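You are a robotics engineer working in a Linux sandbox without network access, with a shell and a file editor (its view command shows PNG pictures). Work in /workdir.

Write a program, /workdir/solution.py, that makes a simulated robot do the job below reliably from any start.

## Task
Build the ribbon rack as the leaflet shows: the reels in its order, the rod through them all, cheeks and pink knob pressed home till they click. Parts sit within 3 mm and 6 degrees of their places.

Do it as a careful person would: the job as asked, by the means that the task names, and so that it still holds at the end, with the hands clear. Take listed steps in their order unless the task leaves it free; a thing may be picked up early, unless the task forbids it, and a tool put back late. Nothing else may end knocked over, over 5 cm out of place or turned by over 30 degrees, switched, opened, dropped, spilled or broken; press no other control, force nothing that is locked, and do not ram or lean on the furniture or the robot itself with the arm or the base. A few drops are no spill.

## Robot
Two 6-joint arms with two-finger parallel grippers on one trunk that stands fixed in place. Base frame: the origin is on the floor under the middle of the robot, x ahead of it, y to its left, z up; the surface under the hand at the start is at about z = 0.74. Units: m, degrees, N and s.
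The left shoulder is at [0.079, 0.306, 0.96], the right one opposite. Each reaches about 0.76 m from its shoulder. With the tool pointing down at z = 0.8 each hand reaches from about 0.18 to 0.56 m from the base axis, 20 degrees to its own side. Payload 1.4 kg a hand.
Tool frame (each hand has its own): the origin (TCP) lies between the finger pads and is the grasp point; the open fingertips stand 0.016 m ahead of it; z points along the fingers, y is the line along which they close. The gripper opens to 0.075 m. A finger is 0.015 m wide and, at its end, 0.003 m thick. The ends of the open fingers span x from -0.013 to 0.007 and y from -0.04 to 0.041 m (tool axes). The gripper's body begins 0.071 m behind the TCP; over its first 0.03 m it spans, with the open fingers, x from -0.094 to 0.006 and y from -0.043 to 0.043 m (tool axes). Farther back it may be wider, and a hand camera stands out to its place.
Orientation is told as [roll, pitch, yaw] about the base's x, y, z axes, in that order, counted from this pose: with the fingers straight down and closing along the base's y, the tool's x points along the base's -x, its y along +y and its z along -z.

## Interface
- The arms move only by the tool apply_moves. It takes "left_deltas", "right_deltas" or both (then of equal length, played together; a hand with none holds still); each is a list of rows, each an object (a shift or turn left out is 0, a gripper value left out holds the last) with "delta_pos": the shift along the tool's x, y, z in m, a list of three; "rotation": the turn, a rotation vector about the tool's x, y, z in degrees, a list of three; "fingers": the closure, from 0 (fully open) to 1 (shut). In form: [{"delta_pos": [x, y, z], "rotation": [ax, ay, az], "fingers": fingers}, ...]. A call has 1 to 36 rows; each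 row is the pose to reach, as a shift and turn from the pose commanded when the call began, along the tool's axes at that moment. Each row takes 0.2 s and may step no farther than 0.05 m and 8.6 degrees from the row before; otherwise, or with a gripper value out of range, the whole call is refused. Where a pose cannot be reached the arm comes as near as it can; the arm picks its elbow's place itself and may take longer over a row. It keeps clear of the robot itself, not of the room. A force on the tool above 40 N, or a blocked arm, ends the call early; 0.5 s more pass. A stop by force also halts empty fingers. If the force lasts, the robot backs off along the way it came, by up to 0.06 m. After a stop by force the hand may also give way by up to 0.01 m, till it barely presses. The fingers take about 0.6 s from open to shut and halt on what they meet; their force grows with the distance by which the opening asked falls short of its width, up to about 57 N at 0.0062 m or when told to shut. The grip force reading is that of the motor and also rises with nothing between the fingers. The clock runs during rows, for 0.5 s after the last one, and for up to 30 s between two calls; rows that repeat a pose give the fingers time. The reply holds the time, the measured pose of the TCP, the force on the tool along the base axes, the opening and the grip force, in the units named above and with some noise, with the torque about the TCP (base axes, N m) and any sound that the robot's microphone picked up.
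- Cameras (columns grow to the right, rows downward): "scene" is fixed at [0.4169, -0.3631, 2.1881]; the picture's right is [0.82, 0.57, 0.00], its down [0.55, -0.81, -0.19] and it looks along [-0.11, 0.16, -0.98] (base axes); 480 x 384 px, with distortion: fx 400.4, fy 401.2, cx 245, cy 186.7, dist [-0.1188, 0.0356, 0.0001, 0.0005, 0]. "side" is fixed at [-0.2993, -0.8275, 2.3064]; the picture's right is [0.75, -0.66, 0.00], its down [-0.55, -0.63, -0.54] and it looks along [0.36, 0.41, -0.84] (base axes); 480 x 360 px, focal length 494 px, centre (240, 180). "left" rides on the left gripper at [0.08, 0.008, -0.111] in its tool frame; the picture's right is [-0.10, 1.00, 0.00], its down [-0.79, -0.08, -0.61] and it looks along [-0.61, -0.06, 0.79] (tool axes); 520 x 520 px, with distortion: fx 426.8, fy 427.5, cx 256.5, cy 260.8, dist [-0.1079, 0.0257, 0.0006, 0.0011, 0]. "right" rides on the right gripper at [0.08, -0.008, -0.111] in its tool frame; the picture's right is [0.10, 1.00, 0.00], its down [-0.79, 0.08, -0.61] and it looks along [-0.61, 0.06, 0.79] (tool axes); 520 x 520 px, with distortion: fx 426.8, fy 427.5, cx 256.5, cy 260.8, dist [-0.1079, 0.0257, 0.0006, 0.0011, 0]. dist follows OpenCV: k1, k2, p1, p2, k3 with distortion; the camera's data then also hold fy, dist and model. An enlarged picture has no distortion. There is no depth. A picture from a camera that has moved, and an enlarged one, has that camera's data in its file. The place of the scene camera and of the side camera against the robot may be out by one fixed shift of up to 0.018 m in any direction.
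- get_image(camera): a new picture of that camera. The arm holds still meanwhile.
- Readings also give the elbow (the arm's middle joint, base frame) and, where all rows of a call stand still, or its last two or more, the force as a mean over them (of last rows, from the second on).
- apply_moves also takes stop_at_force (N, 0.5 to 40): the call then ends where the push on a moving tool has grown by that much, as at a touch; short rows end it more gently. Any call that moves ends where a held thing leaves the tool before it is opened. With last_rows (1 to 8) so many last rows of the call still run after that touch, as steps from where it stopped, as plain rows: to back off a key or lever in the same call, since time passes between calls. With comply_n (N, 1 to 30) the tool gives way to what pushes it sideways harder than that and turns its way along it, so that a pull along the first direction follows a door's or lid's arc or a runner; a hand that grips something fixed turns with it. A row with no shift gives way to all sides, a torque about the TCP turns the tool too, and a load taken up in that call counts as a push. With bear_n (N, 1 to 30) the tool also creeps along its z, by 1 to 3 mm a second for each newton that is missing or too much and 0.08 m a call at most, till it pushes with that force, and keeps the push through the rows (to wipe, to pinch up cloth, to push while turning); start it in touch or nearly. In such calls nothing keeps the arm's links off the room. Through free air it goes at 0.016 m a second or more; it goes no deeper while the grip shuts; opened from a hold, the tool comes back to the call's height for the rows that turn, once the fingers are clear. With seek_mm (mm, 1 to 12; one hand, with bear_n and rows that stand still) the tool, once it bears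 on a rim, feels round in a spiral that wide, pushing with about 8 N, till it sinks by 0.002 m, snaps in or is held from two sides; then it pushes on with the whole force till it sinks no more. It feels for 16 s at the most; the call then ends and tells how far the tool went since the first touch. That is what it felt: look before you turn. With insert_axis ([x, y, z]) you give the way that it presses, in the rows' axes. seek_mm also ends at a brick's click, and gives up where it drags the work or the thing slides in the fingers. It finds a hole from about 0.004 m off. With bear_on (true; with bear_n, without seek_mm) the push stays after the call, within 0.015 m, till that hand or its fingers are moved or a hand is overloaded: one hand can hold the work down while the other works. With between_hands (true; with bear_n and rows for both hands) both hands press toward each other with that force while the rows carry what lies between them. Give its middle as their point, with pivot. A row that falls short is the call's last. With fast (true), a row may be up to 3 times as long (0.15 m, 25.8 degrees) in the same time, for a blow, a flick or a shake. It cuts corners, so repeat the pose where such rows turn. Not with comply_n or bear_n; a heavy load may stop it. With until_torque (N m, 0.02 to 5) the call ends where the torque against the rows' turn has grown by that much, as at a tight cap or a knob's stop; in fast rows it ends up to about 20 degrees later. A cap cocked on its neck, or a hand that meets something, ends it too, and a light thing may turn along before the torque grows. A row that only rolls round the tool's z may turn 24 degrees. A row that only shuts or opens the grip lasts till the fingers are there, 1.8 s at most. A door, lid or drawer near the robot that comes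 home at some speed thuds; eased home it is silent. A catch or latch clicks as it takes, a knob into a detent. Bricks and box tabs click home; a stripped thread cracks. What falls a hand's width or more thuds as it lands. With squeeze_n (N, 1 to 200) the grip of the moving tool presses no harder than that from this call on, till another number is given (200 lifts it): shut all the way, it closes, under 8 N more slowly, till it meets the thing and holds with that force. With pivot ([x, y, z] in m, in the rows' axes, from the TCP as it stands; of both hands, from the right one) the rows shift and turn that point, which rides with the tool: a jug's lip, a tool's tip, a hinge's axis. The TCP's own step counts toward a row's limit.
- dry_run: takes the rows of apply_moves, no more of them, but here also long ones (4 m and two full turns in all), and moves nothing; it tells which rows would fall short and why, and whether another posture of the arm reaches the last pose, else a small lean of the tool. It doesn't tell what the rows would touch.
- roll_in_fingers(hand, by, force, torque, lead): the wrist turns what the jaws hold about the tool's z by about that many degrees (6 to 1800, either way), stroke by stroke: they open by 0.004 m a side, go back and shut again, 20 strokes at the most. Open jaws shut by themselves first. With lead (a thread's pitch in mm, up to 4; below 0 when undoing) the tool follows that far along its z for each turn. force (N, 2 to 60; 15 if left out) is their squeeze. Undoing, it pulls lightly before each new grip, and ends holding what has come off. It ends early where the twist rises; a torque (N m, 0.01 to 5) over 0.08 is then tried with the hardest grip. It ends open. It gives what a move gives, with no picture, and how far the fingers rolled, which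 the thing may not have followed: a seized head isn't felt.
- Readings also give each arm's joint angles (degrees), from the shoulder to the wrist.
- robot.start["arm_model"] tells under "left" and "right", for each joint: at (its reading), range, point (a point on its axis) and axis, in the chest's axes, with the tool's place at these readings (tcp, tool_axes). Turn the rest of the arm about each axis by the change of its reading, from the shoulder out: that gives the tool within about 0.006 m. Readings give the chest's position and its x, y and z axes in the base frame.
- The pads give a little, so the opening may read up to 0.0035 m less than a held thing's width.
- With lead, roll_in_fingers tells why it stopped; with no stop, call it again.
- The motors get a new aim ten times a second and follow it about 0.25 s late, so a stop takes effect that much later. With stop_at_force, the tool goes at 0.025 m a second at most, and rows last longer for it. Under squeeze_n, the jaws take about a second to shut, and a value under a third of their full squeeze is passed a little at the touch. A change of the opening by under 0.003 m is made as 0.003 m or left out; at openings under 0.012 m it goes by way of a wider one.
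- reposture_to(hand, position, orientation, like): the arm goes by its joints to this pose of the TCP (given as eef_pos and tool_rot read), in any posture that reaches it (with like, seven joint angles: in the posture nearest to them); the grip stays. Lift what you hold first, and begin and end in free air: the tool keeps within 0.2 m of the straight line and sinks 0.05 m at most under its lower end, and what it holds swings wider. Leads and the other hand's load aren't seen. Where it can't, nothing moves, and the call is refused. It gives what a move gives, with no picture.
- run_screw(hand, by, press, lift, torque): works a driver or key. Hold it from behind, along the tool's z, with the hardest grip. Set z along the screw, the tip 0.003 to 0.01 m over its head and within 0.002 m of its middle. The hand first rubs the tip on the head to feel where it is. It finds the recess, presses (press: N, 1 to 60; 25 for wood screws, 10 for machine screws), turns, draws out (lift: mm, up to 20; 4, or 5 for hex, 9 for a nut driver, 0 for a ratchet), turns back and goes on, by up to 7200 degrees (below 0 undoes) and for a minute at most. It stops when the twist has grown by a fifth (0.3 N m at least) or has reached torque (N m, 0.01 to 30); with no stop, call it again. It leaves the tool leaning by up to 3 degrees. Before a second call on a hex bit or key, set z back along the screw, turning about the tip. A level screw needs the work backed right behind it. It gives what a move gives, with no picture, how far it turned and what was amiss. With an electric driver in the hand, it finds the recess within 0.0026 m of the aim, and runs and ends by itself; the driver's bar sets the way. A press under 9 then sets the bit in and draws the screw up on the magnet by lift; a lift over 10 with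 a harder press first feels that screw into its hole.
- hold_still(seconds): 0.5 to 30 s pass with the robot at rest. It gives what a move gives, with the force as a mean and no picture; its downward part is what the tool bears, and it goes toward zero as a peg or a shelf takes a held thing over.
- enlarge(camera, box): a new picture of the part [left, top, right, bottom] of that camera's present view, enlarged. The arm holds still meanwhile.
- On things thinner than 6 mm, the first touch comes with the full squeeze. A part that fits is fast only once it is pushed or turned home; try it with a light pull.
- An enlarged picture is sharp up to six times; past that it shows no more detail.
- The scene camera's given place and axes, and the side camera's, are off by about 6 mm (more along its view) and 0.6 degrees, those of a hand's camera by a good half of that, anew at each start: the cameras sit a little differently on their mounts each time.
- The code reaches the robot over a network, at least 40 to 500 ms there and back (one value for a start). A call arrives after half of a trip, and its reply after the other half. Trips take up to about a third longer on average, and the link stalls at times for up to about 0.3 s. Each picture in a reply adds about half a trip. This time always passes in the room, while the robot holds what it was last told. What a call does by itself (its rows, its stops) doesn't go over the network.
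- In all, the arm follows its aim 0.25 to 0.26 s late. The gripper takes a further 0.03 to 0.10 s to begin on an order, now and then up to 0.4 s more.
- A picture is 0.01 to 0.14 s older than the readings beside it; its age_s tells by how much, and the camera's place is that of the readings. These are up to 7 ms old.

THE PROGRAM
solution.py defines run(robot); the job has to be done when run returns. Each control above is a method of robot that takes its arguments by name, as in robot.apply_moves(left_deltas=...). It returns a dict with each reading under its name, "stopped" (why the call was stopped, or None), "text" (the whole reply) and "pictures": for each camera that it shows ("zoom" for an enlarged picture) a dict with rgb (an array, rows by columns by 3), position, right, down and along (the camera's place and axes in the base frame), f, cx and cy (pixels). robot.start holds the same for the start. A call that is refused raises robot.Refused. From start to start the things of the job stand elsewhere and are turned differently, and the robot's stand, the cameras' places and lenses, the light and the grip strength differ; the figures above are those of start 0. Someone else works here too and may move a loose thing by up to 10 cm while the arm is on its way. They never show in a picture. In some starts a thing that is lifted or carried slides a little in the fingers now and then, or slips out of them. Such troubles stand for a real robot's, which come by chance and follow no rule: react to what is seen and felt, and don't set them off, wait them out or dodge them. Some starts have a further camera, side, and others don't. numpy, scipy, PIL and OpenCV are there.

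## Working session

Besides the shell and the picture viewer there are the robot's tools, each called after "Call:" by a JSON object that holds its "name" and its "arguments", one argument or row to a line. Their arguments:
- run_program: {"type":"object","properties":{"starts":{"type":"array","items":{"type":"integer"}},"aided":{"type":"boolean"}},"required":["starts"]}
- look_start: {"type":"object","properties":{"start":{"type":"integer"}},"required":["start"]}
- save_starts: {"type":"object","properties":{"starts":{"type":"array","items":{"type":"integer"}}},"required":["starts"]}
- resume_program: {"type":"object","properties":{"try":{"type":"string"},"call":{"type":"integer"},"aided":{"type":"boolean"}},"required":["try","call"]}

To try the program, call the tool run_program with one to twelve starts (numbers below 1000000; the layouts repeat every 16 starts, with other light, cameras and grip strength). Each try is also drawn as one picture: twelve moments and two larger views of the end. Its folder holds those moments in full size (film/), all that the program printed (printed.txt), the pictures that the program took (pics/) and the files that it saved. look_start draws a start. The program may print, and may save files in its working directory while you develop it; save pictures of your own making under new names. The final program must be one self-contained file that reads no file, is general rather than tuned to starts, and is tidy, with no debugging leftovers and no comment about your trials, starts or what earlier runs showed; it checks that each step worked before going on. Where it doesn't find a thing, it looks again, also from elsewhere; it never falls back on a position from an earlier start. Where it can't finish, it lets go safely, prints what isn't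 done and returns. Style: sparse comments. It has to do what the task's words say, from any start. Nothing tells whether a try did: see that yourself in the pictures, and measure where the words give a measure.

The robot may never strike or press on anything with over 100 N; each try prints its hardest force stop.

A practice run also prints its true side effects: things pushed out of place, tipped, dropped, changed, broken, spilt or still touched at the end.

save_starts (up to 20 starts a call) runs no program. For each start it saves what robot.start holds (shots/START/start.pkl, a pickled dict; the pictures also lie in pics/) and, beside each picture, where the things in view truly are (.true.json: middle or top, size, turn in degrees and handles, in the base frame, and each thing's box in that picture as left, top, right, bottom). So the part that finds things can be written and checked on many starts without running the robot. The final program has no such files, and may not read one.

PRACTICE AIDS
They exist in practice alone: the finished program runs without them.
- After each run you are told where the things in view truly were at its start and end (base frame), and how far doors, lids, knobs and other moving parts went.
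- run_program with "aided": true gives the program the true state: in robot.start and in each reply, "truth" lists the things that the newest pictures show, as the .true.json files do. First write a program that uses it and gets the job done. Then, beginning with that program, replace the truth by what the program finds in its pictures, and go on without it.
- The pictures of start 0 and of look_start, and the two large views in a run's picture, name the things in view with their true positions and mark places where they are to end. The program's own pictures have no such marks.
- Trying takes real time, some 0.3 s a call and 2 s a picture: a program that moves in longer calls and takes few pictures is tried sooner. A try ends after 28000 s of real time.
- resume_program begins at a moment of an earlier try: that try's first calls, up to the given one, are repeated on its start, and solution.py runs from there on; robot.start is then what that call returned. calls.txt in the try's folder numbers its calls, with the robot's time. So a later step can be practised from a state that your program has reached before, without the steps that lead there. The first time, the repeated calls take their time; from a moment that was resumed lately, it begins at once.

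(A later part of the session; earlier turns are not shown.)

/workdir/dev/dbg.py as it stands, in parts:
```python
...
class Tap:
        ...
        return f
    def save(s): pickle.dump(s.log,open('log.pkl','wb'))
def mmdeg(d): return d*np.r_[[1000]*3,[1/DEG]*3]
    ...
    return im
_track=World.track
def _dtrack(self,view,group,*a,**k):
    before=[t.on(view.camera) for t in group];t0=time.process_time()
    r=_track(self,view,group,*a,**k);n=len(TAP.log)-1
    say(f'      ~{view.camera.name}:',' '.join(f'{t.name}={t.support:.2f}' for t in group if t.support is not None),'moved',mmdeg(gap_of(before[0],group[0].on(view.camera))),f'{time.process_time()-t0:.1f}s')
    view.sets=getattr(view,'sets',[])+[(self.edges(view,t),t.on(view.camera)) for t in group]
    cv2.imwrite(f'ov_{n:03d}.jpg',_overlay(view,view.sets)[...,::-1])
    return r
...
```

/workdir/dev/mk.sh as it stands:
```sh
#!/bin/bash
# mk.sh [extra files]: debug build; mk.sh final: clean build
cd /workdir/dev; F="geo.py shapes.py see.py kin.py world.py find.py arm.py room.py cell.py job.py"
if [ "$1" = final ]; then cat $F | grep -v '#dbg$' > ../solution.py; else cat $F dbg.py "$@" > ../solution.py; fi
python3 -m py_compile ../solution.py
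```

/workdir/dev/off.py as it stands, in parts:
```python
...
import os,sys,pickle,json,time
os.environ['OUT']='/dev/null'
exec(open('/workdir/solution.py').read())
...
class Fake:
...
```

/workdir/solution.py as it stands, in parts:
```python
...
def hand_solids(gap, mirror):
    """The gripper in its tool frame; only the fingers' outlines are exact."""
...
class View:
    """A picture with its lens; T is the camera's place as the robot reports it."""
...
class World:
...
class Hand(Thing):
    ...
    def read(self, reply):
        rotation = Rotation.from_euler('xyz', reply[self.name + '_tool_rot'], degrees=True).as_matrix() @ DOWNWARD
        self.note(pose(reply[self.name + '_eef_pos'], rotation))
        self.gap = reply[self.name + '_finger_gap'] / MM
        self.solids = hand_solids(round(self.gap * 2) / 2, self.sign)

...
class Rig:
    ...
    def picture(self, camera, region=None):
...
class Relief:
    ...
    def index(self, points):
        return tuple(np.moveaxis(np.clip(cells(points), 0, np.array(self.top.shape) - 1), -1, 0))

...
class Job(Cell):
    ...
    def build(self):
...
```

View /workdir/pics/m.png

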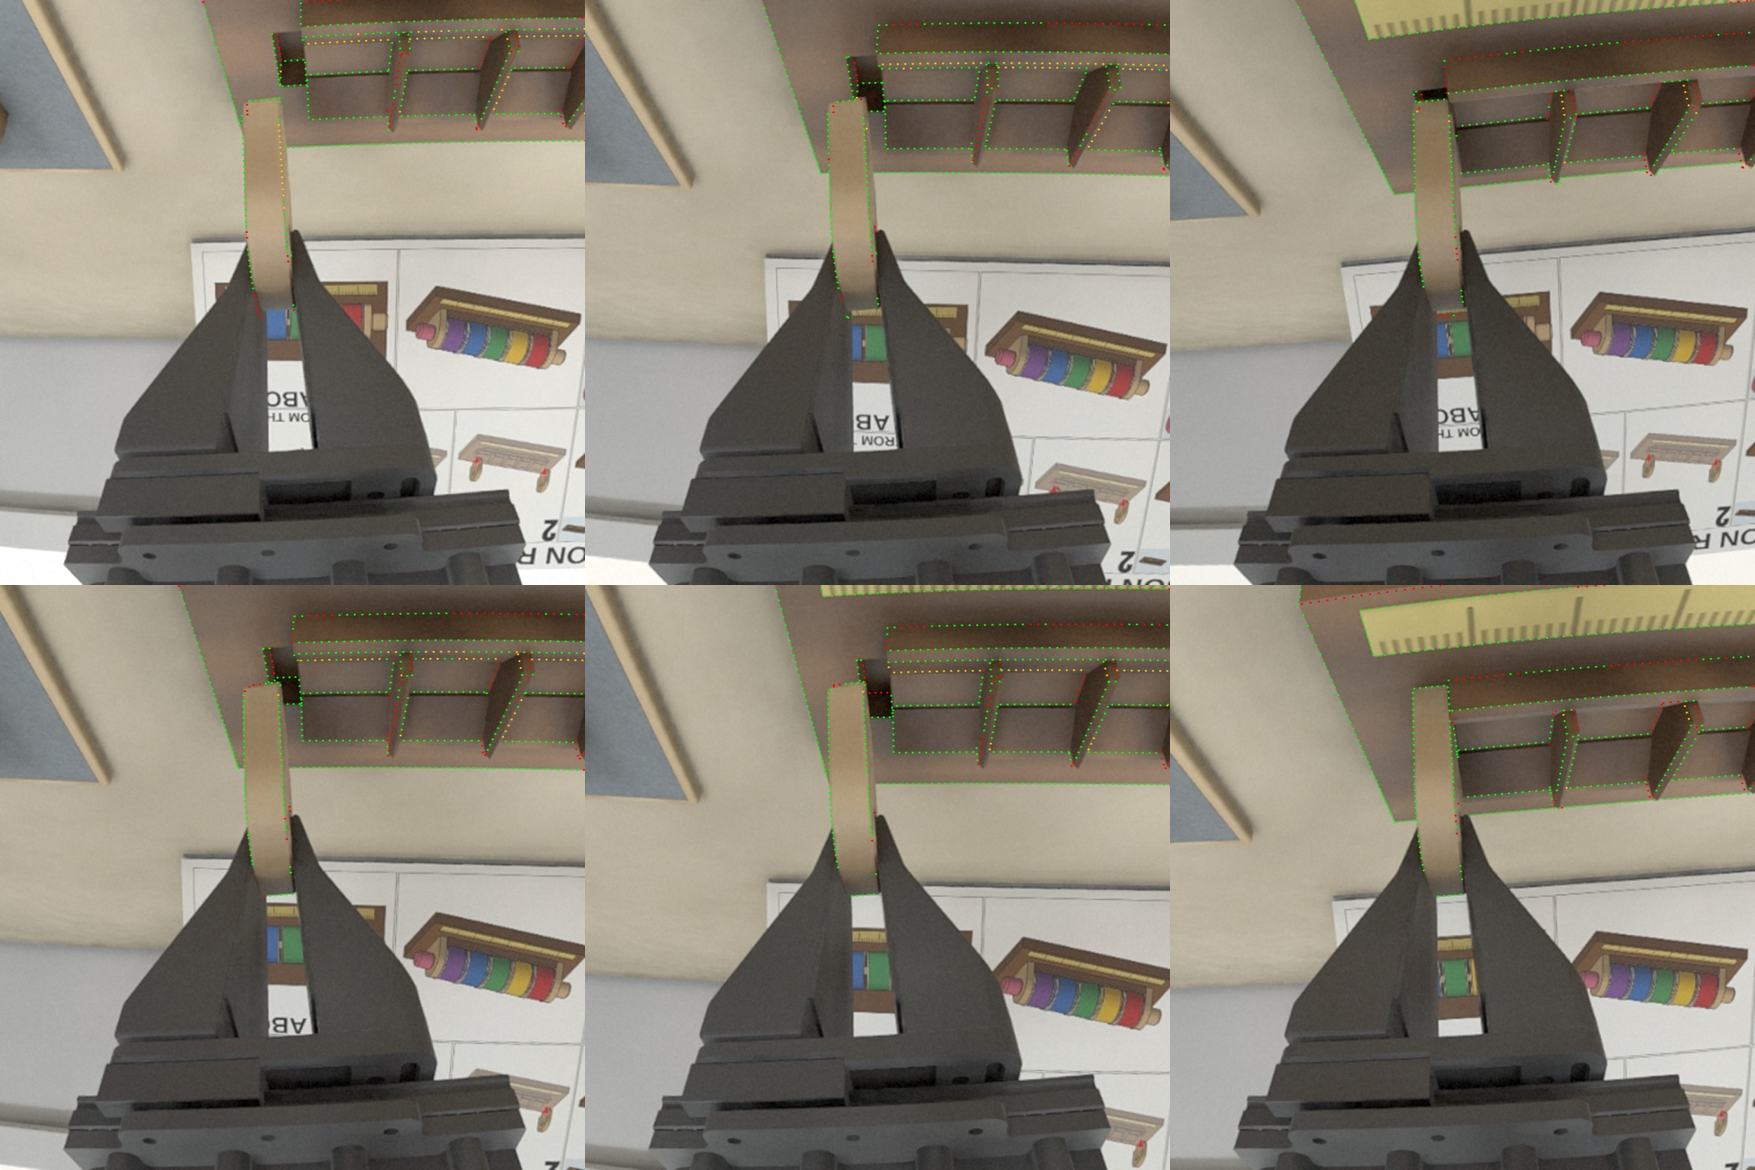

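```bash
cd /workdir/dev; python3 - <<'E'
s=open('dbg.py').read()
s=s.replace("def save(s): pickle.dump(s.log,open('log.pkl','wb'))","def save(s): pickle.dump(s.log,open('log.pkl','wb'));pickle.dump(STATES,open('states.pkl','wb'))")
s=s.replace("_track=World.track","""STATES={}
KEEP=('local','offset','q','gap','aim','sag','way','fitted','mount','lag')
def snap(w): return dict(P=w.P.copy(),things=[dict({k:np.copy(getattr(t,k)) for k in KEEP if hasattr(t,k)},parent=w.things.index(t.parent) if t.parent else None,held=w.things.index(t.held) if getattr(t,'held',None) else None) for t in w.things])
def unsnap(w,s):
    w.P=s['P'].copy()
    for t,d in zip(w.things,s['things']):
        for k in KEEP:
            if k in d: setattr(t,k,d[k].copy() if d[k].ndim else d[k].item())
        t.parent=None if d['parent'] is None else w.things[d['parent']]
        if isinstance(t,Hand): t.held=None if d['held'] is None else w.things[d['held']];t.solids=hand_solids(round(t.gap*2)/2,t.sign)
_picture=Rig.picture
def _dpicture(self,camera,*a,**k):
    v=_picture(self,camera,*a,**k);STATES[len(TAP.log)-1]=dict(snap(self.world),camera=camera.name,outline=getattr(self,'outline',None));return v
Rig.picture=_dpicture
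_track=World.track""")
s=s.replace("    cv2.imwrite(f'ov_","    if not os.environ.get('NOOV'): cv2.imwrite(f'ov_")
open('dbg.py','w').write(s)
E
./mk.sh; cat > replay.py <<'E'
# re-runs solution.py on a logged run to get its states
from off import *
class Logged:
    Refused=KeyError
    def __init__(s,L): s.L=L;s.start=L[0][2];s.i=0
    def __getattr__(s,n):
        def f(**k):
            s.i+=1;assert s.L[s.i][0]==n,(s.i,n,s.L[s.i][0]);return s.L[s.i][2]
        return f
os.environ['NOOV']='1';_out=open('/dev/null','w')
for r in sys.argv[1:]:
    STATES.clear()
    try: Job(Tap(Logged(pickle.load(open(f'../runs/{r}/log.pkl','rb'))))).build()
    except Exception as e: print(r,repr(e))
    pickle.dump(STATES,open(f'../runs/{r}/states.pkl','wb'));print(len(STATES))
E
cat >> off.py <<'E'
_logs={}
def state(run,n):
    """Job in its state at picture n of a run, and that picture."""
    if run not in _logs: _logs[run]=[pickle.load(open(f'/workdir/runs/{run}/{f}.pkl','rb')) for f in ('log','states')]
    L,S=_logs[run];f=Fake.__new__(Fake);f.start=L[0][2];j=Job(Tap(f));unsnap(j.world,S[n]);j.outline=S[n]['outline']
    cam=[t for t in j.world.things if t.name==S[n]['camera'] and not isinstance(t,Hand)][0]
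    return j,View(list(L[n][2]['pictures'].values())[0],cam)
def pictures(run): return sorted(pickle.load(open(f'/workdir/runs/{run}/states.pkl','rb')))
E
time python3 replay.py 018_start11 018_start4 018_start14 018_start8
```

```text
[2]       ~scene: base=0.74 moved [-0.2  1.   7.1  0.1 -0.2 -0.6] 0.1s
[3]       ~scene: base=0.83 moved [ 0.5 -0.1 -2.7 -0.1  0.2 -0.1] 0.1s
[3]       ~scene: frame board=0.95 left cheek=0.87 rod=0.97 moved [ 1.1 -0.2 -4.4 -0.5  0.1 -2.9] 0.2s
[4]       ~scene: frame board=0.62 right cheek=0.98 left cheek=0.95 rod=0.95 knob=0.32 moved [-0.2 -0.7  2.   0.4  0.1  0. ] 0.4s
[4]       ~scene: reel board=0.94 red reel=0.77 yellow reel=0.47 blue reel=0.78 purple reel=0.55 moved [ 2.2  6.3 -2.8  0.2 -0.  -2.3] 0.3s
[5]       ~scene: reel board=0.68 red reel=0.93 yellow reel=0.96 green reel=0.84 blue reel=0.97 purple reel=0.86 moved [ 0.2 -0.2 -1.9  0.2  0.1  0.1] 0.7s
[6]       ~left: left=0.75 moved [-0.3 -3.5  2.7  0.2  0.   0.2] 0.5s
[7]       ~right: right=0.81 moved [ 4.3  0.7 -4.1  0.  -0.1 -0.2] 0.4s
[7] station 94 11.0 11.0 [513.1  30.9] 2 [513.1  30.9] 2
[7] route right cheek 1.6 1.6 left yaw 18 lean 40 slope 0 9.8 None
[9]       ~left: frame board=0.70 right cheek=0.94 left cheek=0.78 moved [ 7.8 -7.4  2.3 -0.7 -2.2 -0.9] 0.5s
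[11]       ~left: frame board=0.68 right cheek=0.97 left cheek=0.76 moved [-0.4 -1.  -0.1  0.1 -0.  -0.2] 0.4s
[13] grasped right cheek 9.5 [ 1.  -0.4  0.   0.4  0.3  0.1]
[14] turned 0.8 0
[16]       ~left: base=0.83 moved [ 3.1 -4.1  1.4 -0.9 -0.1  0.4] 0.3s
[16]       ~left: right cheek=0.78 moved [ 0.4  0.2 -3.2 -0.1 -0.3 -0.1] 0.1s
[18]       ~left: base=0.84 moved [-0.9 -0.1 -0.4 -0.   0.2  0.1] 0.3s
[18]       ~left: right cheek=0.81 moved [ 1.3  0.  -1.6  0.1 -2.6  0.7] 0.1s
[18]   hover [ 3.5  0.6  5.  -0.5 -2.8  0.7]
[20]       ~left: base=0.84 moved [-0.1 -0.5 -1.3  0.1  0.2  0.1] 0.4s
[20]       ~left: right cheek=0.69 moved [ 0.3 -0.  -0.8  0.2 -1.4 -0. ] 0.1s
[20]   fed [ 2.2 -0.1 12.7  0.9 -3.7 -0.1]
[23]       ~left: base=0.80 moved [ 0.1  0.4  1.2 -0.1 -0.1  0.1] 0.4s
[23]       ~left: right cheek=0.88 moved [-0.6 -0.1 -1.3 -0.2 -3.1 -0.1] 0.1s
[23]   hover [ 2.9  0.1  2.4 -0.6 -4.3  0.3]
[25]       ~left: base=0.84 moved [-1.1 -1.9 -1.   0.2  0.1 -0.2] 0.5s
[25]       ~left: right cheek=0.93 moved [ 0.2 -0.2 -0.1 -0.1 -1.  -0.5] 0.1s
[25]   fed [ 1.1  0.3 11.2 -0.  -1.8 -0.7]
[28]       ~left: base=0.83 moved [ 2.2  1.2  1.1 -0.2 -0.1  0.3] 0.4s
[28]       ~left: right cheek=0.90 moved [-1.3  0.1  0.4 -0.1  0.2 -0. ] 0.1s
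[28]   hover [ 0.6 -2.4  2.9 -0.3 -0.1  0.1]
[30]       ~left: base=0.83 moved [-1.1 -0.1 -1.5  0.2  0.1 -0. ] 0.5s
[30]       ~left: right cheek=0.92 moved [ 0.5 -0.  -0.2  0.  -1.3 -0.2] 0.1s
[30]   fed [ 0.3 -0.3 11.1  0.8 -2.6 -0.7]
[33]       ~left: base=0.85 moved [ 1.8  0.7  1.8 -0.2 -0.1  0.2] 0.4s
[33]       ~left: right cheek=0.89 moved [-0.8 -0.   0.2 -0.1  0.7 -0.1] 0.1s
[33]   hover [-1.2 -0.6 -1.3  0.   0.7 -0.2]
[34]   ! ['heard: snap']
[35]       ~left: base=0.85 moved [-1.4 -0.4 -0.9  0.3  0.1  0. ] 0.4s
[35]       ~left: right cheek=0.94 moved [-0.4  0.   0.4 -0.2  1.  -0.1] 0.1s
[35]   fed [-0.5  0.3  1.1  0.2  0.3 -0.4]
[37]   ! ['stops so far: 1', 'stopped in row 5 (left hand): the arm was blocked; the commanded pose is now the measured one']
[38]   ! ['stops so far: 1']
018_start11 Setback('stopped in row 5 (left hand): the arm was blocked; the commanded pose is now the measured one')
17
[2]       ~scene: base=0.84 moved [ 0.8  1.2  5.8  0.1 -0.  -0.6] 0.2s
[3]       ~scene: base=0.82 moved [-1.7 -0.7 -7.8 -0.3 -0.7  0. ] 0.2s
[3]       ~scene: frame board=0.89 right cheek=0.62 left cheek=0.94 rod=0.96 moved [ 1.6  2.8 -4.3 -0.5  0.2  2.4] 0.2s
[4]       ~scene: frame board=0.58 right cheek=0.89 left cheek=0.88 rod=0.92 knob=0.77 moved [ 0.1 -0.6  1.4  0.2 -0.1  0. ] 0.3s
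[4]       ~scene: reel board=0.95 yellow reel=0.22 blue reel=0.60 purple reel=0.64 moved [ 2.1  9.5 -1.7  0.1 -0.  -1.2] 0.3s
[5]       ~scene: reel board=0.75 red reel=0.95 yellow reel=0.99 green reel=0.91 blue reel=0.96 purple reel=0.91 moved [ 0.7  0.2 -0.4  0.  -0.  -0. ] 0.5s
[6]       ~left: left=0.80 moved [ 2.6  2.4 -0.4  0.3  0.2 -0.4] 0.4s
[7]       ~right: right=0.81 moved [  4.7   0.1 -10.1   0.1   0.    0. ] 0.4s
[7] station 187 10.5 9.8 [375.4  -2.4] -4 [375.4  -2.4] 6
[7] handle left 4.0 yaw -4 lean 15 slope -0
[9]       ~left: base=0.92 moved [10.8 23.2 -2.   2.6  2.2  1.7] 0.5s
[11]       ~left: base=0.91 moved [ 0.9 -0.4  0.4  0.1  0.  -0.1] 0.4s
[13] grasped base 3.0 [ 1.6 -0.6 -0.5  0.1  0.   0.2]
[18]       ~left: base=0.92 moved [-2.8 -1.5  0.8 -0.1  0.  -0.7] 0.5s
[18] drawn [-0.6  1.6  0.   0.   0.  -1.7]
[18] route right cheek 0.4 0.4 left yaw 17 lean 25 slope 0 9.8 None
[20]       ~left: frame board=0.69 right cheek=0.98 left cheek=0.78 moved [ 3.9 -1.1 -3.   0.1  0.8  0.2] 0.4s
[22]       ~left: frame board=0.70 right cheek=0.98 left cheek=0.92 moved [-0.1 -0.8  0.2  0.   0.2 -0.1] 0.4s
[24] grasped right cheek 9.6 [-0.2  0.8 -1.3 -0.   0.   0.1]
[25] turned 0.2 0
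[27]       ~left: base=0.87 moved [ 3.9 -3.2  3.3 -0.7 -0.7  0.4] 0.3s
[27]       ~left: right cheek=0.88 moved [-0.1  0.4  1.   0.2 -0.1  0.3] 0.1s
[29]       ~left: base=0.89 moved [ 0.6 -0.1  0.2 -0.  -0.1  0. ] 0.3s
[29]       ~left: right cheek=0.95 moved [ 0.4  0.1 -0.4  0.1  0.6  0.1] 0.1s
[29]   hover [ 1.5 -2.1  3.5  0.1  0.6 -0.1]
[31]       ~left: base=0.89 moved [-1.2 -1.   0.2  0.1 -0.  -0.3] 0.4s
[31]       ~left: right cheek=0.97 moved [ 0.5 -0.1 -0.7  0.  -0.6  0.1] 0.1s
[31]   fed [-0.1  0.8  2.1 -0.  -0.6  0.3]
[32]   ! ['heard: snap']
[36]       ~left: base=0.87 right cheek=0.97 moved [ 1.  -0.1  1.  -0.3 -0.   0.1] 0.4s
[36]   pressed 15 1 [-0.3  0.1  0.3 -0.5 -0.3 -1.2]
[36] route left cheek 0.0 0.0 left yaw 17 lean 16 slope 1 9.8 None
[38]       ~left: frame board=0.77 left cheek=1.00 moved [-7.  -0.1 -4.5  0.2  1.2 -0.2] 0.4s
[40]       ~left: frame board=0.77 left cheek=0.96 moved [-0.4 -2.   0.  -0.   0.1 -0.3] 0.5s
[42] grasped left cheek 9.6 [-0.5 -0.3 -1.9  0.1 -0.4 -0. ]
[43] turned 0.0 0
[45]       ~left: base=0.92 moved [ 2.6 -0.5  2.7 -0.5 -0.3  0.2] 0.5s
[45]       ~left: left cheek=0.97 moved [ 0.3 -0.   0.6 -0.2 -0.7 -0.5] 0.1s
[47]       ~left: base=0.93 moved [ 0.6  0.1  0.2 -0.2  0.2  0.2] 0.4s
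[47]       ~left: left cheek=0.97 moved [-0.6 -0.   0.4 -0.  -1.4 -0.1] 0.1s
[47]   hover [-2.9  0.9  1.6  0.2 -1.7 -0.4]
[49]       ~left: base=0.91 moved [-0.2 -0.3 -0.7  0.1  0.1 -0. ] 0.5s
[49]       ~left: left cheek=0.95 moved [ 0.   0.  -0.1  0.1 -0.4  0. ] 0.1s
[49]   fed [ 0.9 -0.2  1.9 -0.2 -0.2 -0. ]
[52]   ! ['heard: snap']
[56]       ~left: base=0.94 left cheek=1.00 moved [ 1.4  0.3  0.6 -0.  -0.3 -0. ] 0.5s
[56]   pressed 27 1 [ 0.1 -0.  -0.   0.4 -0.2  1.2]
[56] route red reel 0.7 0.7 right yaw 91 lean 10 slope -0 51 None
[59]       ~right: reel board=0.61 red reel=0.94 yellow reel=0.85 green reel=0.84 blue reel=0.89 purple reel=0.95 moved [-21.5   2.9   1.8  -0.6   2.8   1. ] 1.0s
[61]       ~right: reel board=0.67 red reel=0.91 yellow reel=0.92 green reel=0.82 purple reel=0.92 moved [-0.7 -2.  -0.6 -0.3  0.  -0.1] 0.8s
[63] grasped red reel 51.1 [-0.1  0.5 -0.5 -0.  -0.  -0.3]
[64] turned 0.5 35
[66]       ~right: base=0.90 moved [ 1.2  7.6  1.3  1.3  0.1 -0.1] 0.4s
[66]       ~right: red reel=0.76 moved [ 0.1 -0.7 -0.4 -0.2  0.1  0.1] 0.4s
[68]       ~right: base=0.94 moved [-1.6  0.9 -0.6  0.1  0.3  0.1] 0.4s
[68]       ~right: red reel=0.76 moved [-0.   0.2 -0.3 -0.2  0.   0. ] 0.4s
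[68]   hover [-0.9  0.8  2.3 -0.7  0.1  0. ]
[70]       ~right: base=0.95 left cheek=0.51 moved [-0.2  0.  -0.1 -0.3  0.   0.1] 0.6s
[70]       ~right: red reel=0.76 moved [ 0.   0.1 -0.1 -0.1 -0.  -0. ] 0.4s
[70]   fed [ 0.2  1.4  0.8  0.5  0.  -0.4]
[74]       ~right: base=0.96 left cheek=0.97 red reel=0.90 moved [-0.   2.1  1.4  0.4 -0.1  0.2] 0.6s
[74]   left [-0.1  0.9  1.4  0.2  0.   0. ]
[74] route yellow reel 0.2 0.2 right yaw 91 lean 11 slope -0 51 None
[76]       ~right: reel board=0.62 yellow reel=0.91 green reel=0.90 blue reel=0.93 purple reel=0.90 moved [-5.3 -3.8 -3.1 -0.7  0.8  0. ] 0.8s
[78]       ~right: reel board=0.64 yellow reel=0.93 blue reel=0.88 purple reel=0.74 moved [-0.7 -1.4 -1.  -0.2  0.2  0. ] 0.7s
[82] grasped yellow reel 51.1 [ 0.7  1.3  0.2 -0.1 -0.   0.6]
[83] turned 0.1 0
[85]       ~right: base=0.91 red reel=0.42 moved [ 0.1  2.   1.5  0.5  0.1 -0.1] 0.6s
[85]       ~right: yellow reel=0.19 moved [-0.  0. -0.  0.  0. -0.] 0.4s
[85]       ~right: yellow reel=0.83 moved [-0.1 -2.6 -9.7 13.3 -0.4 -0.4] 0.6s
[87]       ~right: base=0.98 moved [-2.6  0.9 -0.5 -0.   0.3  0.4] 0.6s
[87]       ~right: yellow reel=0.85 moved [0.1 1.8 0.4 0.2 0.  0. ] 0.4s
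[87]   hover [ 9.3  7.  21.9  2.3 -2.7 -0.3]
[89]       ~right: base=0.93 moved [-1.3  0.4 -1.1  0.2  0.2  0. ] 0.6s
[89]       ~right: yellow reel=0.86 moved [ 0.   0.1 -0.2  0.   0.1 -0. ] 0.4s
[89]   fed [ 9.4  3.  48.6  1.2 -4.   0.1]
[92]       ~right: base=0.98 left cheek=1.00 red reel=0.96 moved [ 1.9  0.4  1.5  0.6 -0.  -0.2] 0.7s
[92]       ~right: yellow reel=0.89 moved [-0.  0. -0. -0. -0. -0.] 0.4s
[92]   hover [ -8.4 -12.   -8.7  -3.3   1.4  -0.2]
[94]       ~right: base=0.90 left cheek=1.00 red reel=0.80 moved [-1.5  0.1  0.3 -0.5 -0.   0.3] 0.7s
[94]       ~right: yellow reel=0.87 moved [-0.   0.1 -0.4 -0.3 -0.1  0. ] 0.4s
[94]   fed [ 2.2  1.2  0.7  0.2 -0.5 -0.5]
[98]       ~right: base=0.93 left cheek=1.00 red reel=0.97 yellow reel=0.93 moved [ 0.6 -0.3  0.1  0.  -0.  -0. ] 0.8s
[98]   left [ 0.2  0.5  1.2  0.2  0.  -0. ]
[98] route green reel 0.0 0.0 right yaw 91 lean 15 slope -0 51 None
[100]       ~right: reel board=0.56 green reel=0.85 blue reel=0.68 moved [ 1.8 -0.7 -0.7 -0.5 -0.1 -0.2] 0.6s
[102]       ~right: reel board=0.59 green reel=0.87 purple reel=0.87 moved [-0.8  0.7 -0.3 -0.2  0.2  0.2] 0.6s
[106] grasped green reel 51.1 [ 1.8  4.2  2.3 -0.6  0.1  0.2]
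[107] turned 0.0 0
[109]       ~right: base=0.95 yellow reel=0.91 moved [ 2.7 -0.6  1.6  0.4 -0.1 -0.6] 0.8s
[109]       ~right: green reel=0.77 moved [ 0.  -1.2  1.8 -0.3  0.   0.1] 0.5s
[111]       ~right: base=0.96 left cheek=1.00 moved [-0.1 -0.3 -0.2  0.2  0.2 -0.1] 0.9s
[111]       ~right: green reel=0.82 moved [ 0.  -0.1  0.1  0.1  0.2 -0. ] 0.4s
[111]   hover [ 1.4 -0.1  1.2 -0.1  0.  -0.1]
[113]       ~right: base=0.94 left cheek=1.00 red reel=0.98 moved [-1.7  2.  -0.6 -0.1  0.1  0.5] 1.0s
[113]       ~right: green reel=0.85 moved [-0.   0.1 -0.1 -0.1  0.   0. ] 0.5s
[113]   fed [ 2.1 -2.4 18.2 -0.1  0.8 -1.1]
[116]       ~right: base=0.93 left cheek=1.00 red reel=0.93 moved [ 1.9 -0.7  1.6  0.3 -0.1 -0.3] 1.2s
[116]       ~right: green reel=0.80 moved [ 0.  -0.1  0.1  0.1 -0.   0. ] 0.3s
[116]   hover [-2.2 -0.9 -6.9 -0.7  1.1  0.2]
[118]       ~right: base=0.93 red reel=0.86 yellow reel=0.60 moved [-1.9  0.6 -1.  -0.3  0.   0.2] 1.0s
[118]       ~right: green reel=0.83 moved [ 0.   0.2 -0.1 -0.   0.  -0.2] 0.4s
[118]   fed [ 1.7  0.8  2.1  0.7  0.4 -0.4]
[122]       ~right: base=0.97 left cheek=0.96 red reel=0.97 yellow reel=0.86 green reel=0.93 moved [ 1.   0.9  1.   0.4 -0.  -0.1] 0.9s
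[122]   left [0.3 0.5 0.9 0.4 0.  0.1]
[122] route blue reel 0.0 0.0 right yaw 91 lean 16 slope -0 51 None
[124]       ~right: reel board=0.64 blue reel=0.92 purple reel=0.92 moved [-2.1 -0.  -0.  -0.5  0.3  0.7] 0.5s
[126]       ~right: reel board=0.66 blue reel=0.84 moved [-0.6 -1.7 -0.4 -0.3  0.2 -0.1] 0.5s
[129] grasped blue reel 51.1 [-1.1 -0.2 -1.8  0.5 -0.1 -0.1]
[130] turned 0.0 0
[132]       ~right: base=0.93 right cheek=1.00 green reel=0.96 moved [ 0.7  2.2  0.5  0.2 -0.  -0. ] 0.9s
[132]       ~right: blue reel=0.82 moved [0.1 0.7 0.2 0.  0.1 0.3] 0.5s
[134]       ~right: base=0.98 right cheek=0.92 left cheek=1.00 red reel=0.95 yellow reel=0.84 moved [ 0.5 -1.1 -0.4  0.2  0.1 -0.2] 1.1s
[134]       ~right: blue reel=0.79 moved [ 0.   0.3 -0.4 -0.3  0.  -0. ] 0.4s
[134]   hover [-0.2 -0.7 -0.6 -0.8  0.6 -0.2]
[136]       ~right: base=0.98 right cheek=0.92 left cheek=1.00 red reel=1.00 yellow reel=0.52 green reel=0.75 moved [-1.8  2.  -0.3  0.   0.   0.4] 1.3s
[136]       ~right: blue reel=0.86 moved [-0.  -0.4  0.6 -1.   0.1 -0. ] 0.5s
[136]   fed [ 0.8 -1.4 18.3 -0.9  0.6 -1. ]
[139]       ~right: base=0.98 right cheek=0.93 red reel=0.93 yellow reel=0.56 moved [ 1.7 -0.6  1.4  0.3 -0.1 -0.3] 1.2s
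[139]       ~right: blue reel=0.84 moved [ 0.   0.1 -0.  -0.1  0.  -0. ] 0.4s
[139]   hover [-1.8 -2.7 -6.4 -0.7  1.1 -0.1]
[141]       ~right: base=0.95 right cheek=0.78 red reel=0.93 yellow reel=0.52 green reel=0.87 moved [-1.5  0.7 -0.9 -0.3  0.1  0.2] 0.9s
[141]       ~right: blue reel=0.86 moved [ 0.   0.2 -0.1  0.  -0.  -0.1] 0.3s
[141]   fed [ 2.   0.9  2.2  0.4  0.7 -0.1]
[145]       ~right: base=0.97 right cheek=1.00 left cheek=1.00 red reel=1.00 yellow reel=0.70 green reel=0.95 blue reel=0.93 moved [ 0.3  0.4  1.5  0.3 -0.1  0. ] 0.9s
[145]   left [0.2 0.9 0.9 0.4 0.  0.1]
[145] route purple reel 0.0 0.0 right yaw 92 lean 15 slope -0 51 None
[147]       ~right: reel board=0.65 purple reel=0.91 moved [-2.7 -1.7  0.  -0.5  0.5  0.3] 0.3s
[149]       ~right: reel board=0.56 purple reel=0.92 moved [ 0.8  0.3 -1.1 -0.2  0.   0.3] 0.4s
[151] grasped purple reel 51.1 [ 0.5 -0.6 -1.1  0.   0.  -0.2]
[152] turned 0.0 0
[154]       ~right: base=0.91 right cheek=0.89 left cheek=1.00 red reel=0.82 blue reel=0.86 moved [ 2.4  0.5  1.4  0.6  0.  -0.5] 0.9s
[154]       ~right: purple reel=0.77 moved [ 0.1 -0.9 -0.  -0.4  0.  -0. ] 0.4s
[156]       ~right: base=0.76 right cheek=0.72 red reel=0.97 yellow reel=0.40 green reel=1.00 moved [-1.2  0.8 -0.6  0.2  0.1 -0. ] 0.9s
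[156]       ~right: purple reel=0.79 moved [ 0.  -0.1  0.8  1.4  0.  -0.1] 0.3s
[156]   hover [ 2.2 -2.5  1.8  1.5  0.1 -0.5]
[158]       ~right: base=0.58 right cheek=0.75 red reel=0.88 yellow reel=0.38 green reel=0.89 blue reel=0.74 moved [-1.1  1.5 -0.4 -0.2 -0.1  0.3] 1.0s
[158]       ~right: purple reel=0.87 moved [ 0.   0.3 -0.6 -0.9  0.  -0. ] 0.3s
[158]   fed [ 0.2 -0.5  1.2 -0.7  0.4 -0.4]
[162]       ~right: base=0.92 right cheek=0.89 left cheek=1.00 red reel=0.98 yellow reel=0.40 green reel=1.00 blue reel=0.98 purple reel=0.94 moved [ 0.1  0.3  1.5  0.1 -0.1  0. ] 1.2s
[162]   left [ 0.3 -0.2  0.7  0.9  0.  -0.2]
[162] route rod 3.1 3.1 left yaw -73 lean 25 slope -10 24 None
[165]       ~left: frame board=0.86 rod=0.88 moved [-8.7 -2.3 -3.5  0.3  1.5 -0.6] 0.4s
[167]       ~left: frame board=0.85 rod=0.83 moved [-0.6  0.7 -0.8  0.1  0.1 -0. ] 0.3s
[169] grasped rod 22.6 [-1.  -0.1 -0.1  0.1 -0.  -0. ]
[170] turned 4.1 35
[172]       ~left: base=0.77 left cheek=0.54 red reel=0.88 moved [ 4.4 -9.4  0.7 -0.2  0.3 -1.4] 0.9s
[172]       ~left: rod=0.68 moved [0.1 2.8 0.2 0.1 0.  0.1] 0.1s
[174]       ~left: base=0.53 left cheek=0.65 moved [ 0.4 -0.2  0.7 -0.  -0.2 -0.1] 1.0s
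[174]       ~left: rod=0.56 moved [ 0.   0.3  0.2 -0.  -0.   0. ] 0.1s
[174]   hover [  0.7 218.   -0.7  -0.    0.1   0.1] [  1.2 106.   -0. ]
[176]       ~left: base=0.58 left cheek=0.57 moved [ 1.6 -1.3  2.4 -0.1 -0.5 -0.2] 1.0s
[176]       ~left: rod=0.64 moved [-0.   0.  -0.1 -0.8  0.   0.2] 0.1s
[176]   fed 180 [ -1.8 181.4  -3.5  -0.8   0.8   0.4] base [-0.6 -0.6 -0.1]
[178]       ~left: base=0.52 left cheek=0.68 red reel=0.44 moved [ 0.4  1.4 -0.5  0.   0.2  0. ] 1.1s
[178]       ~left: rod=0.65 moved [ 0.   0.   0.  -0.6 -0.   0.1] 0.1s
[178]   fed 140 [ -0.5 147.7  -0.6  -0.1  -0.    0. ] base [ 1.1  1.1 -0.1]
[180]       ~left: base=0.78 left cheek=0.85 red reel=0.35 moved [-0.7 -7.3  0.7 -0.6 -0.  -0.8] 1.2s
[180]       ~left: rod=0.44 moved [-0.  0. -0.  0. -0.  0.] 0.1s
[180]       ~left: rod=0.42 moved [ 0.1 -0.6  0.8  0.  -0.   0. ] 0.2s
018_start4 Setback('the rod does not sit in the fingers')
64
[2]       ~scene: base=0.82 moved [-1.2  2.5  3.8 -0.2 -0.   2.7] 0.1s
[3]       ~scene: base=0.87 moved [-1.3  2.4 -7.1  0.3  0.1 -0.1] 0.1s
[3]       ~scene: frame board=0.92 right cheek=0.85 left cheek=0.93 rod=0.83 knob=0.88 moved [ 0.9  5.9 -0.7 -0.2 -0.  -1. ] 0.2s
[4]       ~scene: frame board=0.70 right cheek=0.85 left cheek=0.86 rod=0.95 knob=0.95 moved [ 0.3 -0.6  0.4  0.1 -0.3 -0. ] 0.3s
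[4]       ~scene: reel board=0.95 moved [ 0.1  2.3 -2.1  0.2 -0.1  1.9] 0.3s
[5]       ~scene: reel board=0.55 red reel=0.92 yellow reel=0.67 blue reel=0.60 purple reel=0.71 moved [ 0.6 -0.2  0.3 -0.  -0.   0. ] 0.5s
[6]       ~left: left=0.80 moved [-0.9  1.4 -3.3  0.  -0.1 -0.1] 0.4s
[7]       ~right: right=0.81 moved [-1.8  0.  -1.1  0.  -0.1 -0.1] 0.4s
[7] station 141 12.5 12.5 [483.4  17.8] 6 [483.4  17.8] 6
[7] route right cheek 1.5 1.5 left yaw 8 lean 40 slope 1 9.8 None
[9]       ~left: frame board=0.76 right cheek=0.70 left cheek=0.45 moved [-11.4   0.4   0.2  -0.1  -1.    2. ] 0.6s
[11]       ~left: frame board=0.65 right cheek=0.59 left cheek=0.92 moved [ 0.6 -0.1 -0.4 -0.1 -0.1 -0.1] 0.5s
[13] grasped right cheek 9.5 [ 0.2  0.8 -0.5 -0.2  0.  -0.2]
[14] turned 0.7 0
[16]       ~left: base=0.84 moved [-2.9 -1.5  1.4 -0.7 -0.3  0.3] 0.4s
[16]       ~left: right cheek=0.91 moved [ 1.5  0.1 -0.3 -0.4 -1.6  0.7] 0.1s
[18]       ~left: base=0.85 moved [-0.1  0.2 -0.3 -0.1  0.1  0.1] 0.3s
[18]       ~left: right cheek=0.92 moved [-0.3  0.1  0.1  0.1  0.4  0.2] 0.1s
[18]   hover [-0.8  0.8  3.3 -0.1  0.4  0.2]
[20]       ~left: base=0.83 moved [-1.4 -1.3  0.3  0.3  0.  -0.1] 0.4s
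[20]       ~left: right cheek=0.97 moved [ 0.3 -0.  -0.3  0.2  0.1  0.1] 0.1s
[20]   fed [ 0.6  0.5  1.9  0.1  0.2 -0.4]
[21]   ! ['heard: snap']
[25]       ~left: base=0.86 right cheek=0.93 moved [ 1.5  0.1  2.7 -0.3 -0.2  0.1] 0.4s
[25]   pressed 15 1 [-0.6  0.4  1.1  0.5  0.3 -1. ]
[25] route left cheek 0.0 0.0 left yaw 8 lean 16 slope 0 9.8 None
[27]       ~left: frame board=0.75 left cheek=0.94 moved [-2.9  2.  -2.7  0.3  0.7 -0.4] 0.4s
[29]       ~left: frame board=0.72 left cheek=0.94 moved [-0.6 -2.  -1.6 -0.   0.1 -0.2] 0.4s
[31] grasped left cheek 9.5 [-0.8  0.  -1.6  0.1 -0.2  0.1]
[32] turned 0.0 0
[34]       ~left: base=0.92 moved [ 0.8  1.2  1.5 -0.3 -0.   0.1] 0.4s
[34]       ~left: left cheek=0.96 moved [-0.1  0.  -0.1 -0.6  0.4 -0.1] 0.1s
[36]       ~left: base=0.93 moved [ 0.8  1.5  0.2 -0.   0.   0.1] 0.4s
[36]       ~left: left cheek=0.96 moved [ 0.1  0.  -0.   0.1  0.1  0.1] 0.1s
[36]   hover [-1.  -1.1 -0.1  0.3  0.4 -0. ]
[38]       ~left: base=0.89 moved [-0.2 -1.3 -0.1 -0.2  0.2 -0.2] 0.4s
[38]       ~left: left cheek=0.94 moved [-0.1  0.   0.   0.2 -0.6  0.1] 0.1s
[38]   fed [ 0.3 -0.2  1.2  0.3 -0.6  0. ]
[39]   ! ['heard: snap']
[43]       ~left: base=0.92 left cheek=0.90 moved [ 0.8 -0.6  2.2 -0.2 -0.3 -0.1] 0.4s
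[43]   pressed 15 1 [ 0.2 -0.1  0.1  0.3 -0.1  0.7]
[43] route red reel 2.6 2.6 right yaw 95 lean 20 slope -0 51 None
[46]       ~right: reel board=0.67 red reel=0.91 yellow reel=0.91 green reel=0.81 blue reel=0.93 purple reel=0.93 moved [ 7.1 -3.1 -1.6 -0.7 -4.3  1.9] 1.0s
[48]       ~right: reel board=0.70 red reel=0.89 yellow reel=0.88 green reel=0.87 blue reel=0.97 purple reel=0.81 moved [ 0.7 -2.8  1.4 -0.1 -0.3 -0.3] 0.9s
[50] grasped red reel 50.8 [ 0.   0.3 -0.7  0.2  0.1 -0.2]
[51] turned 0.7 35
[53]       ~right: base=0.88 left cheek=0.44 moved [ 4.4  7.8 -0.4  0.9 -0.3 -0.3] 0.4s
[53]       ~right: red reel=0.80 moved [ 0.1 -1.2 -2.6 -0.1 -0.2 -0. ] 0.4s
[55]       ~right: base=0.95 moved [-1.2  1.2 -0.4  0.   0.2  0. ] 0.4s
[55]       ~right: red reel=0.84 moved [-0.   0.  -0.1 -0.1  0.   0. ] 0.4s
[55]   hover [-0.7 -2.2 -2.6 -0.2  0.1 -0. ]
[57]       ~right: base=0.94 left cheek=0.68 moved [-0.6 -0.3 -0.3 -0.2  0.   0.1] 0.5s
[57]       ~right: red reel=0.84 moved [-0.   0.2 -0.   0.3  0.2  0. ] 0.4s
[57]   fed [-0.2  0.4  1.2  1.1 -0.1  0.2]
[61]       ~right: base=0.97 left cheek=0.85 red reel=0.89 moved [-0.1  3.4  2.6  0.4 -0.2  0.2] 0.6s
[61]   left [-0.  -0.   1.4  0.2  0.   0.1]
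[61] route yellow reel 1.7 1.7 right yaw 94 lean 16 slope 0 51 None
[63]       ~right: reel board=0.61 yellow reel=0.91 green reel=0.94 blue reel=0.96 purple reel=0.96 moved [-7.   0.  -0.3 -0.1  0.9  0.1] 0.7s
[65]       ~right: reel board=0.61 yellow reel=0.89 green reel=0.93 blue reel=0.89 purple reel=0.92 moved [-0.6  1.2 -1.7 -0.2  0.2  0.3] 0.7s
[67] grasped yellow reel 51.0 [ 0.  -0.7  0.3  0.4 -0.1  0.1]
[68] turned 0.6 35
[70]       ~right: base=0.93 red reel=0.86 moved [ 5.7 -2.2  0.8  0.4 -0.3 -0.5] 0.5s
[70]       ~right: yellow reel=0.77 moved [ 0.  -0.3 -1.  -0.5 -0.1  0.1] 0.4s
[72]       ~right: base=0.97 moved [-0.7  0.4 -0.5 -0.1  0.   0.2] 0.6s
[72]       ~right: yellow reel=0.82 moved [ 0.  -0.1  0.1  0.1  0.  -0. ] 0.4s
[72]   hover [ 1.  -1.2  3.4  0.4 -0.3 -0.2]
[74]       ~right: base=0.95 left cheek=1.00 red reel=0.80 moved [-2.   1.7  0.  -0.1 -0.   0.2] 0.7s
[74]       ~right: yellow reel=0.84 moved [ 0.   0.1  0.   0.2  0.  -0.2] 0.4s
[74]   fed [ 0.9  0.3  1.7  1.  -0.1  0. ]
[78]       ~right: base=0.95 left cheek=1.00 red reel=0.91 yellow reel=0.88 moved [ 1.3  1.2  3.1  0.4 -0.2 -0.1] 0.8s
[78]   left [-0.1  0.1  1.2  0.3  0.   0.2]
[78] route green reel 0.3 0.3 right yaw 94 lean 26 slope -0 51 None
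[80]       ~right: reel board=0.71 green reel=0.88 blue reel=0.75 purple reel=1.00 moved [-1.4  0.3 -0.8 -0.2  0.5 -0.1] 0.6s
[82]       ~right: reel board=0.71 green reel=0.93 purple reel=0.93 moved [ 0.1  1.2 -2.1 -0.1  0.1  0.3] 0.6s
[84] grasped green reel 50.8 [-1.8 -0.5 -0.5  0.5 -0.2 -0.5]
[85] turned 0.1 0
[87]       ~right: base=0.96 yellow reel=0.89 moved [ 3.1 -2.7  1.5  0.4 -0.1 -0.5] 0.7s
[87]       ~right: green reel=0.92 moved [ 0.1 -0.5 -0.7 -0.1  0.1  0.1] 0.4s
[89]       ~right: base=0.96 right cheek=1.00 moved [-0.7 -0.2 -1.  -0.   0.2  0.1] 0.8s
[89]       ~right: green reel=0.91 moved [ 0.   0.  -0.1 -0.2  0.1 -0. ] 0.3s
[89]   hover [ 0.4 -0.2  3.9 -0.2 -0.4  0.1]
[91]       ~right: base=0.90 right cheek=0.77 red reel=0.63 yellow reel=0.44 moved [-2.   1.8  0.6 -0.2 -0.2  0.3] 1.0s
[91]       ~right: green reel=0.91 moved [ 0.   0.2 -0.1  0.  -0.  -0.1] 0.4s
[91]   fed [ 0.5  0.4  0.9  0.9  0.3 -0.4]
[95]       ~right: base=0.97 left cheek=1.00 red reel=0.92 yellow reel=0.59 green reel=0.90 moved [ 1.8 -0.2  3.2  0.3 -0.2 -0.2] 1.0s
[95]   left [ 0.   0.2  0.7  0.4  0.  -0. ]
[95] route blue reel 0.1 0.1 right yaw 95 lean 21 slope 0 51 None
[97]       ~right: reel board=0.71 blue reel=0.91 purple reel=1.00 moved [-2.5 -0.3 -0.3 -0.4  0.4  0.2] 0.5s
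[99]       ~right: reel board=0.66 blue reel=0.84 moved [-0.9  2.5 -1.7  0.1  0.2  0.4] 0.5s
[101] grasped blue reel 51.0 [ 0.3  0.1  0.4  0.2 -0.  -0.1]
[102] turned 0.0 0
[104]       ~right: base=0.97 right cheek=1.00 green reel=0.88 moved [ 2.8 -1.6  0.4  0.2 -0.1 -0.2] 0.8s
[104]       ~right: blue reel=0.83 moved [ 0.1 -0.4 -0.5 -0.  -0.2  0.1] 0.4s
[106]       ~right: base=1.00 right cheek=0.90 red reel=0.94 moved [ 0.7 -0.8 -0.6  0.2  0.1 -0.2] 0.9s
[106]       ~right: blue reel=0.84 moved [ 0.  -0.1  0.1  0.   0.1 -0. ] 0.4s
[106]   hover [ 0.5 -0.5  4.  -0.1 -0.5 -0.3]
[108]       ~right: base=0.99 right cheek=0.88 red reel=0.90 yellow reel=0.64 moved [-2.1  2.3 -1.4 -0.1  0.1  0.4] 1.0s
[108]       ~right: blue reel=0.83 moved [-0.  -0.   0.  -0.  -0.   0.1] 0.5s
[108]   fed [ 2.6 -2.  18.9  0.8 -0.8 -0.7]
[111]       ~right: base=1.00 right cheek=0.88 red reel=0.90 yellow reel=0.22 moved [ 3.1 -2.   4.1  0.2 -0.4 -0.3] 1.2s
[111]       ~right: blue reel=0.85 moved [-0.   0.1 -0.   0.1  0.2  0.1] 0.5s
[111]   hover [-5.1  2.  -9.8 -0.2  1.2  0.3]
[113]       ~right: base=0.82 right cheek=0.84 red reel=0.83 yellow reel=0.51 green reel=0.95 moved [-3.1  1.9 -2.7 -0.3  0.2  0.3] 1.3s
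[113]       ~right: blue reel=0.86 moved [ 0.   0.3 -0.1  0.1  0.1 -0.1] 0.5s
[113]   fed [ 1.8 -0.2  4.7  1.1 -0.3 -0.5]
[117]       ~right: base=0.99 right cheek=0.87 left cheek=1.00 red reel=0.98 yellow reel=0.52 green reel=0.97 blue reel=0.92 moved [ 1.5 -0.1  3.3  0.3 -0.2 -0. ] 1.2s
[117]   left [0.2 0.1 1.1 0.4 0.  0.1]
[117] route purple reel 0.0 0.0 right yaw 95 lean 16 slope -0 51 None
[119]       ~right: reel board=0.63 purple reel=0.92 moved [-2.7 -1.7 -0.7 -0.3  0.5 -0.1] 0.4s
[121]       ~right: reel board=0.61 purple reel=0.92 moved [ 0.2  1.9 -2.  -0.1  0.1  0.3] 0.4s
[125] grasped purple reel 51.0 [-1.4 -0.5 -2.6  0.1 -0.   0.3]
[126] turned 0.0 0
[128]       ~right: base=0.87 right cheek=0.88 left cheek=1.00 red reel=0.93 blue reel=0.90 moved [ 2.7 -1.8  1.4  0.3 -0.  -0.4] 1.1s
[128]       ~right: purple reel=0.80 moved [ 0.  -0.7  0.8  0.4 -0.  -0.4] 0.4s
[130]       ~right: base=0.84 right cheek=0.88 left cheek=1.00 red reel=0.92 blue reel=0.87 moved [ 0.8 -0.7 -2.6  0.1  0.2 -0.1] 1.1s
[130]       ~right: purple reel=0.83 moved [-0.   0.1 -0.1 -0.1 -0.   0. ] 0.4s
[130]   hover [-2.7  2.2 27.8  0.4 -1.  -0.5]
[132]       ~right: base=0.87 right cheek=0.87 left cheek=1.00 red reel=0.91 blue reel=1.00 moved [-1.3  2.5 -2.5 -0.1  0.2  0.3] 1.1s
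[132]       ~right: purple reel=0.83 moved [-0.   0.  -0.   0.1 -0.1  0. ] 0.4s
[132]   fed [-1.9  3.3 52.3  1.7 -1.3 -1.1]
[135]       ~right: base=0.90 right cheek=0.87 left cheek=1.00 red reel=0.91 blue reel=1.00 moved [-0.7  0.6  1.6  0.  -0.1  0.2] 1.1s
[135]       ~right: purple reel=0.82 moved [-0.   0.1 -0.2 -0.1  0.   0. ] 0.4s
[135]   hover [ 0.5  2.6 27.3  1.6 -1.7 -0.2]
[137]       ~right: base=0.89 right cheek=0.87 left cheek=1.00 red reel=0.94 blue reel=0.95 moved [ 0.2  0.1 -1.4 -0.   0.1 -0.1] 1.1s
[137]       ~right: purple reel=0.82 moved [-0.   0.1 -0.1  0.  -0.1 -0. ] 0.4s
[137]   fed [ 3.5  5.2 51.4  1.9 -2.6 -0.4]
[140]       ~right: base=0.91 right cheek=0.90 left cheek=1.00 red reel=0.94 blue reel=0.96 moved [ 0.1  0.2  2.4  0.1 -0.1  0.1] 1.1s
[140]       ~right: purple reel=0.82 moved [ 0.  -0.   0.   0.  -0.1 -0. ] 0.4s
[140]   hover [ 6.2  4.3 26.4  1.6 -2.5 -0.3]
[142]       ~right: base=0.87 right cheek=0.88 left cheek=1.00 red reel=0.97 blue reel=0.95 moved [-0.4  0.3 -2.6 -0.   0.3 -0.1] 1.1s
[142]       ~right: purple reel=0.80 moved [ 0.  -0.   0.   0.1  0.  -0. ] 0.4s
[142]   fed [ 8.6  6.6 50.7  2.3 -3.8 -0.3]
[145]       ~right: base=0.89 right cheek=0.87 left cheek=1.00 red reel=0.96 blue reel=0.96 moved [-0.2 -0.3  2.7  0.1 -0.1 -0. ] 1.1s
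[145]       ~right: purple reel=0.81 moved [ 0.  -0.   0.   0.1 -0.   0. ] 0.4s
[145]   hover [ 9.6  5.6 25.8  1.8 -2.9 -0.3]
[147]       ~right: base=0.90 right cheek=0.90 left cheek=1.00 red reel=0.97 yellow reel=0.91 blue reel=0.89 moved [-0.1  0.5 -2.6 -0.   0.2  0. ] 1.2s
[147]       ~right: purple reel=0.80 moved [ 0.  -0.2  0.3  0.3 -0.  -0. ] 0.4s
[147]   fed [13.9  7.7 49.9  2.8 -4.9 -0.4]
[150]       ~right: base=0.91 right cheek=0.89 left cheek=1.00 red reel=0.97 yellow reel=0.67 blue reel=0.87 moved [-0.6  0.1  2.5  0.  -0.   0. ] 1.1s
[150]       ~right: purple reel=0.80 moved [ 0. -0.  0.  0. -0.  0.] 0.4s
[150]   hover [17.   6.8 24.7  2.4 -4.6 -0.4]
[152]       ~right: base=0.73 right cheek=0.76 left cheek=1.00 red reel=0.97 yellow reel=0.44 green reel=1.00 blue reel=0.91 moved [-2.4  1.1 -0.8  0.1  0.3 -0. ] 1.2s
[152]       ~right: purple reel=0.81 moved [-0.  -0.1  0.1  0.1  0.1  0.1] 0.4s
[152]   fed [ 40.6  10.6  32.6   3.1 -10.2  -0.7]
018_start14 Setback('the purple reel does not enter its bay')
57
[2]       ~scene: base=0.84 moved [ 1.6 -0.9  9.6 -0.  -0.   1.3] 0.1s
[3]       ~scene: base=0.77 moved [-0.6  0.1 -4.3  0.2  0.1  0. ] 0.1s
[3]       ~scene: frame board=0.98 right cheek=0.89 left cheek=0.71 rod=0.92 moved [ 2.7  1.7 -1.7 -0.3  0.1  2.6] 0.1s
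[4]       ~scene: frame board=0.67 right cheek=0.86 left cheek=0.89 rod=0.95 knob=0.91 moved [ 0.  -0.3  0.1  0.1  0.   0.1] 0.2s
[4]       ~scene: reel board=0.98 yellow reel=0.67 purple reel=0.91 moved [-0.9  4.3 -1.5  0.1  0.   1.7] 0.2s
[5]       ~scene: reel board=0.60 red reel=0.97 yellow reel=0.91 green reel=0.85 blue reel=1.00 purple reel=0.90 moved [ 0.4  0.4 -1.   0.1  0.  -0. ] 0.5s
[6]       ~left: left=0.80 moved [ 0.   3.  -1.  -0.3 -0.1 -0.1] 0.4s
[7]       ~right: right=0.79 moved [-1.5  2.7  1.6 -0.1  0.2 -0.2] 0.4s
[7] station 73 9.9 9.2 [476.2 -48.4] -2 [476.2 -48.4] -6
[7] handle right 4.0 yaw -2 lean 15 slope 0
[9]       ~right: base=0.17 moved [-0.  0. -0. -0.  0.  0.] 0.6s
018_start8 Setback('the base is not where it was')
7
real	2m12.380s
user	3m7.158s
sys	0m1.858s
```

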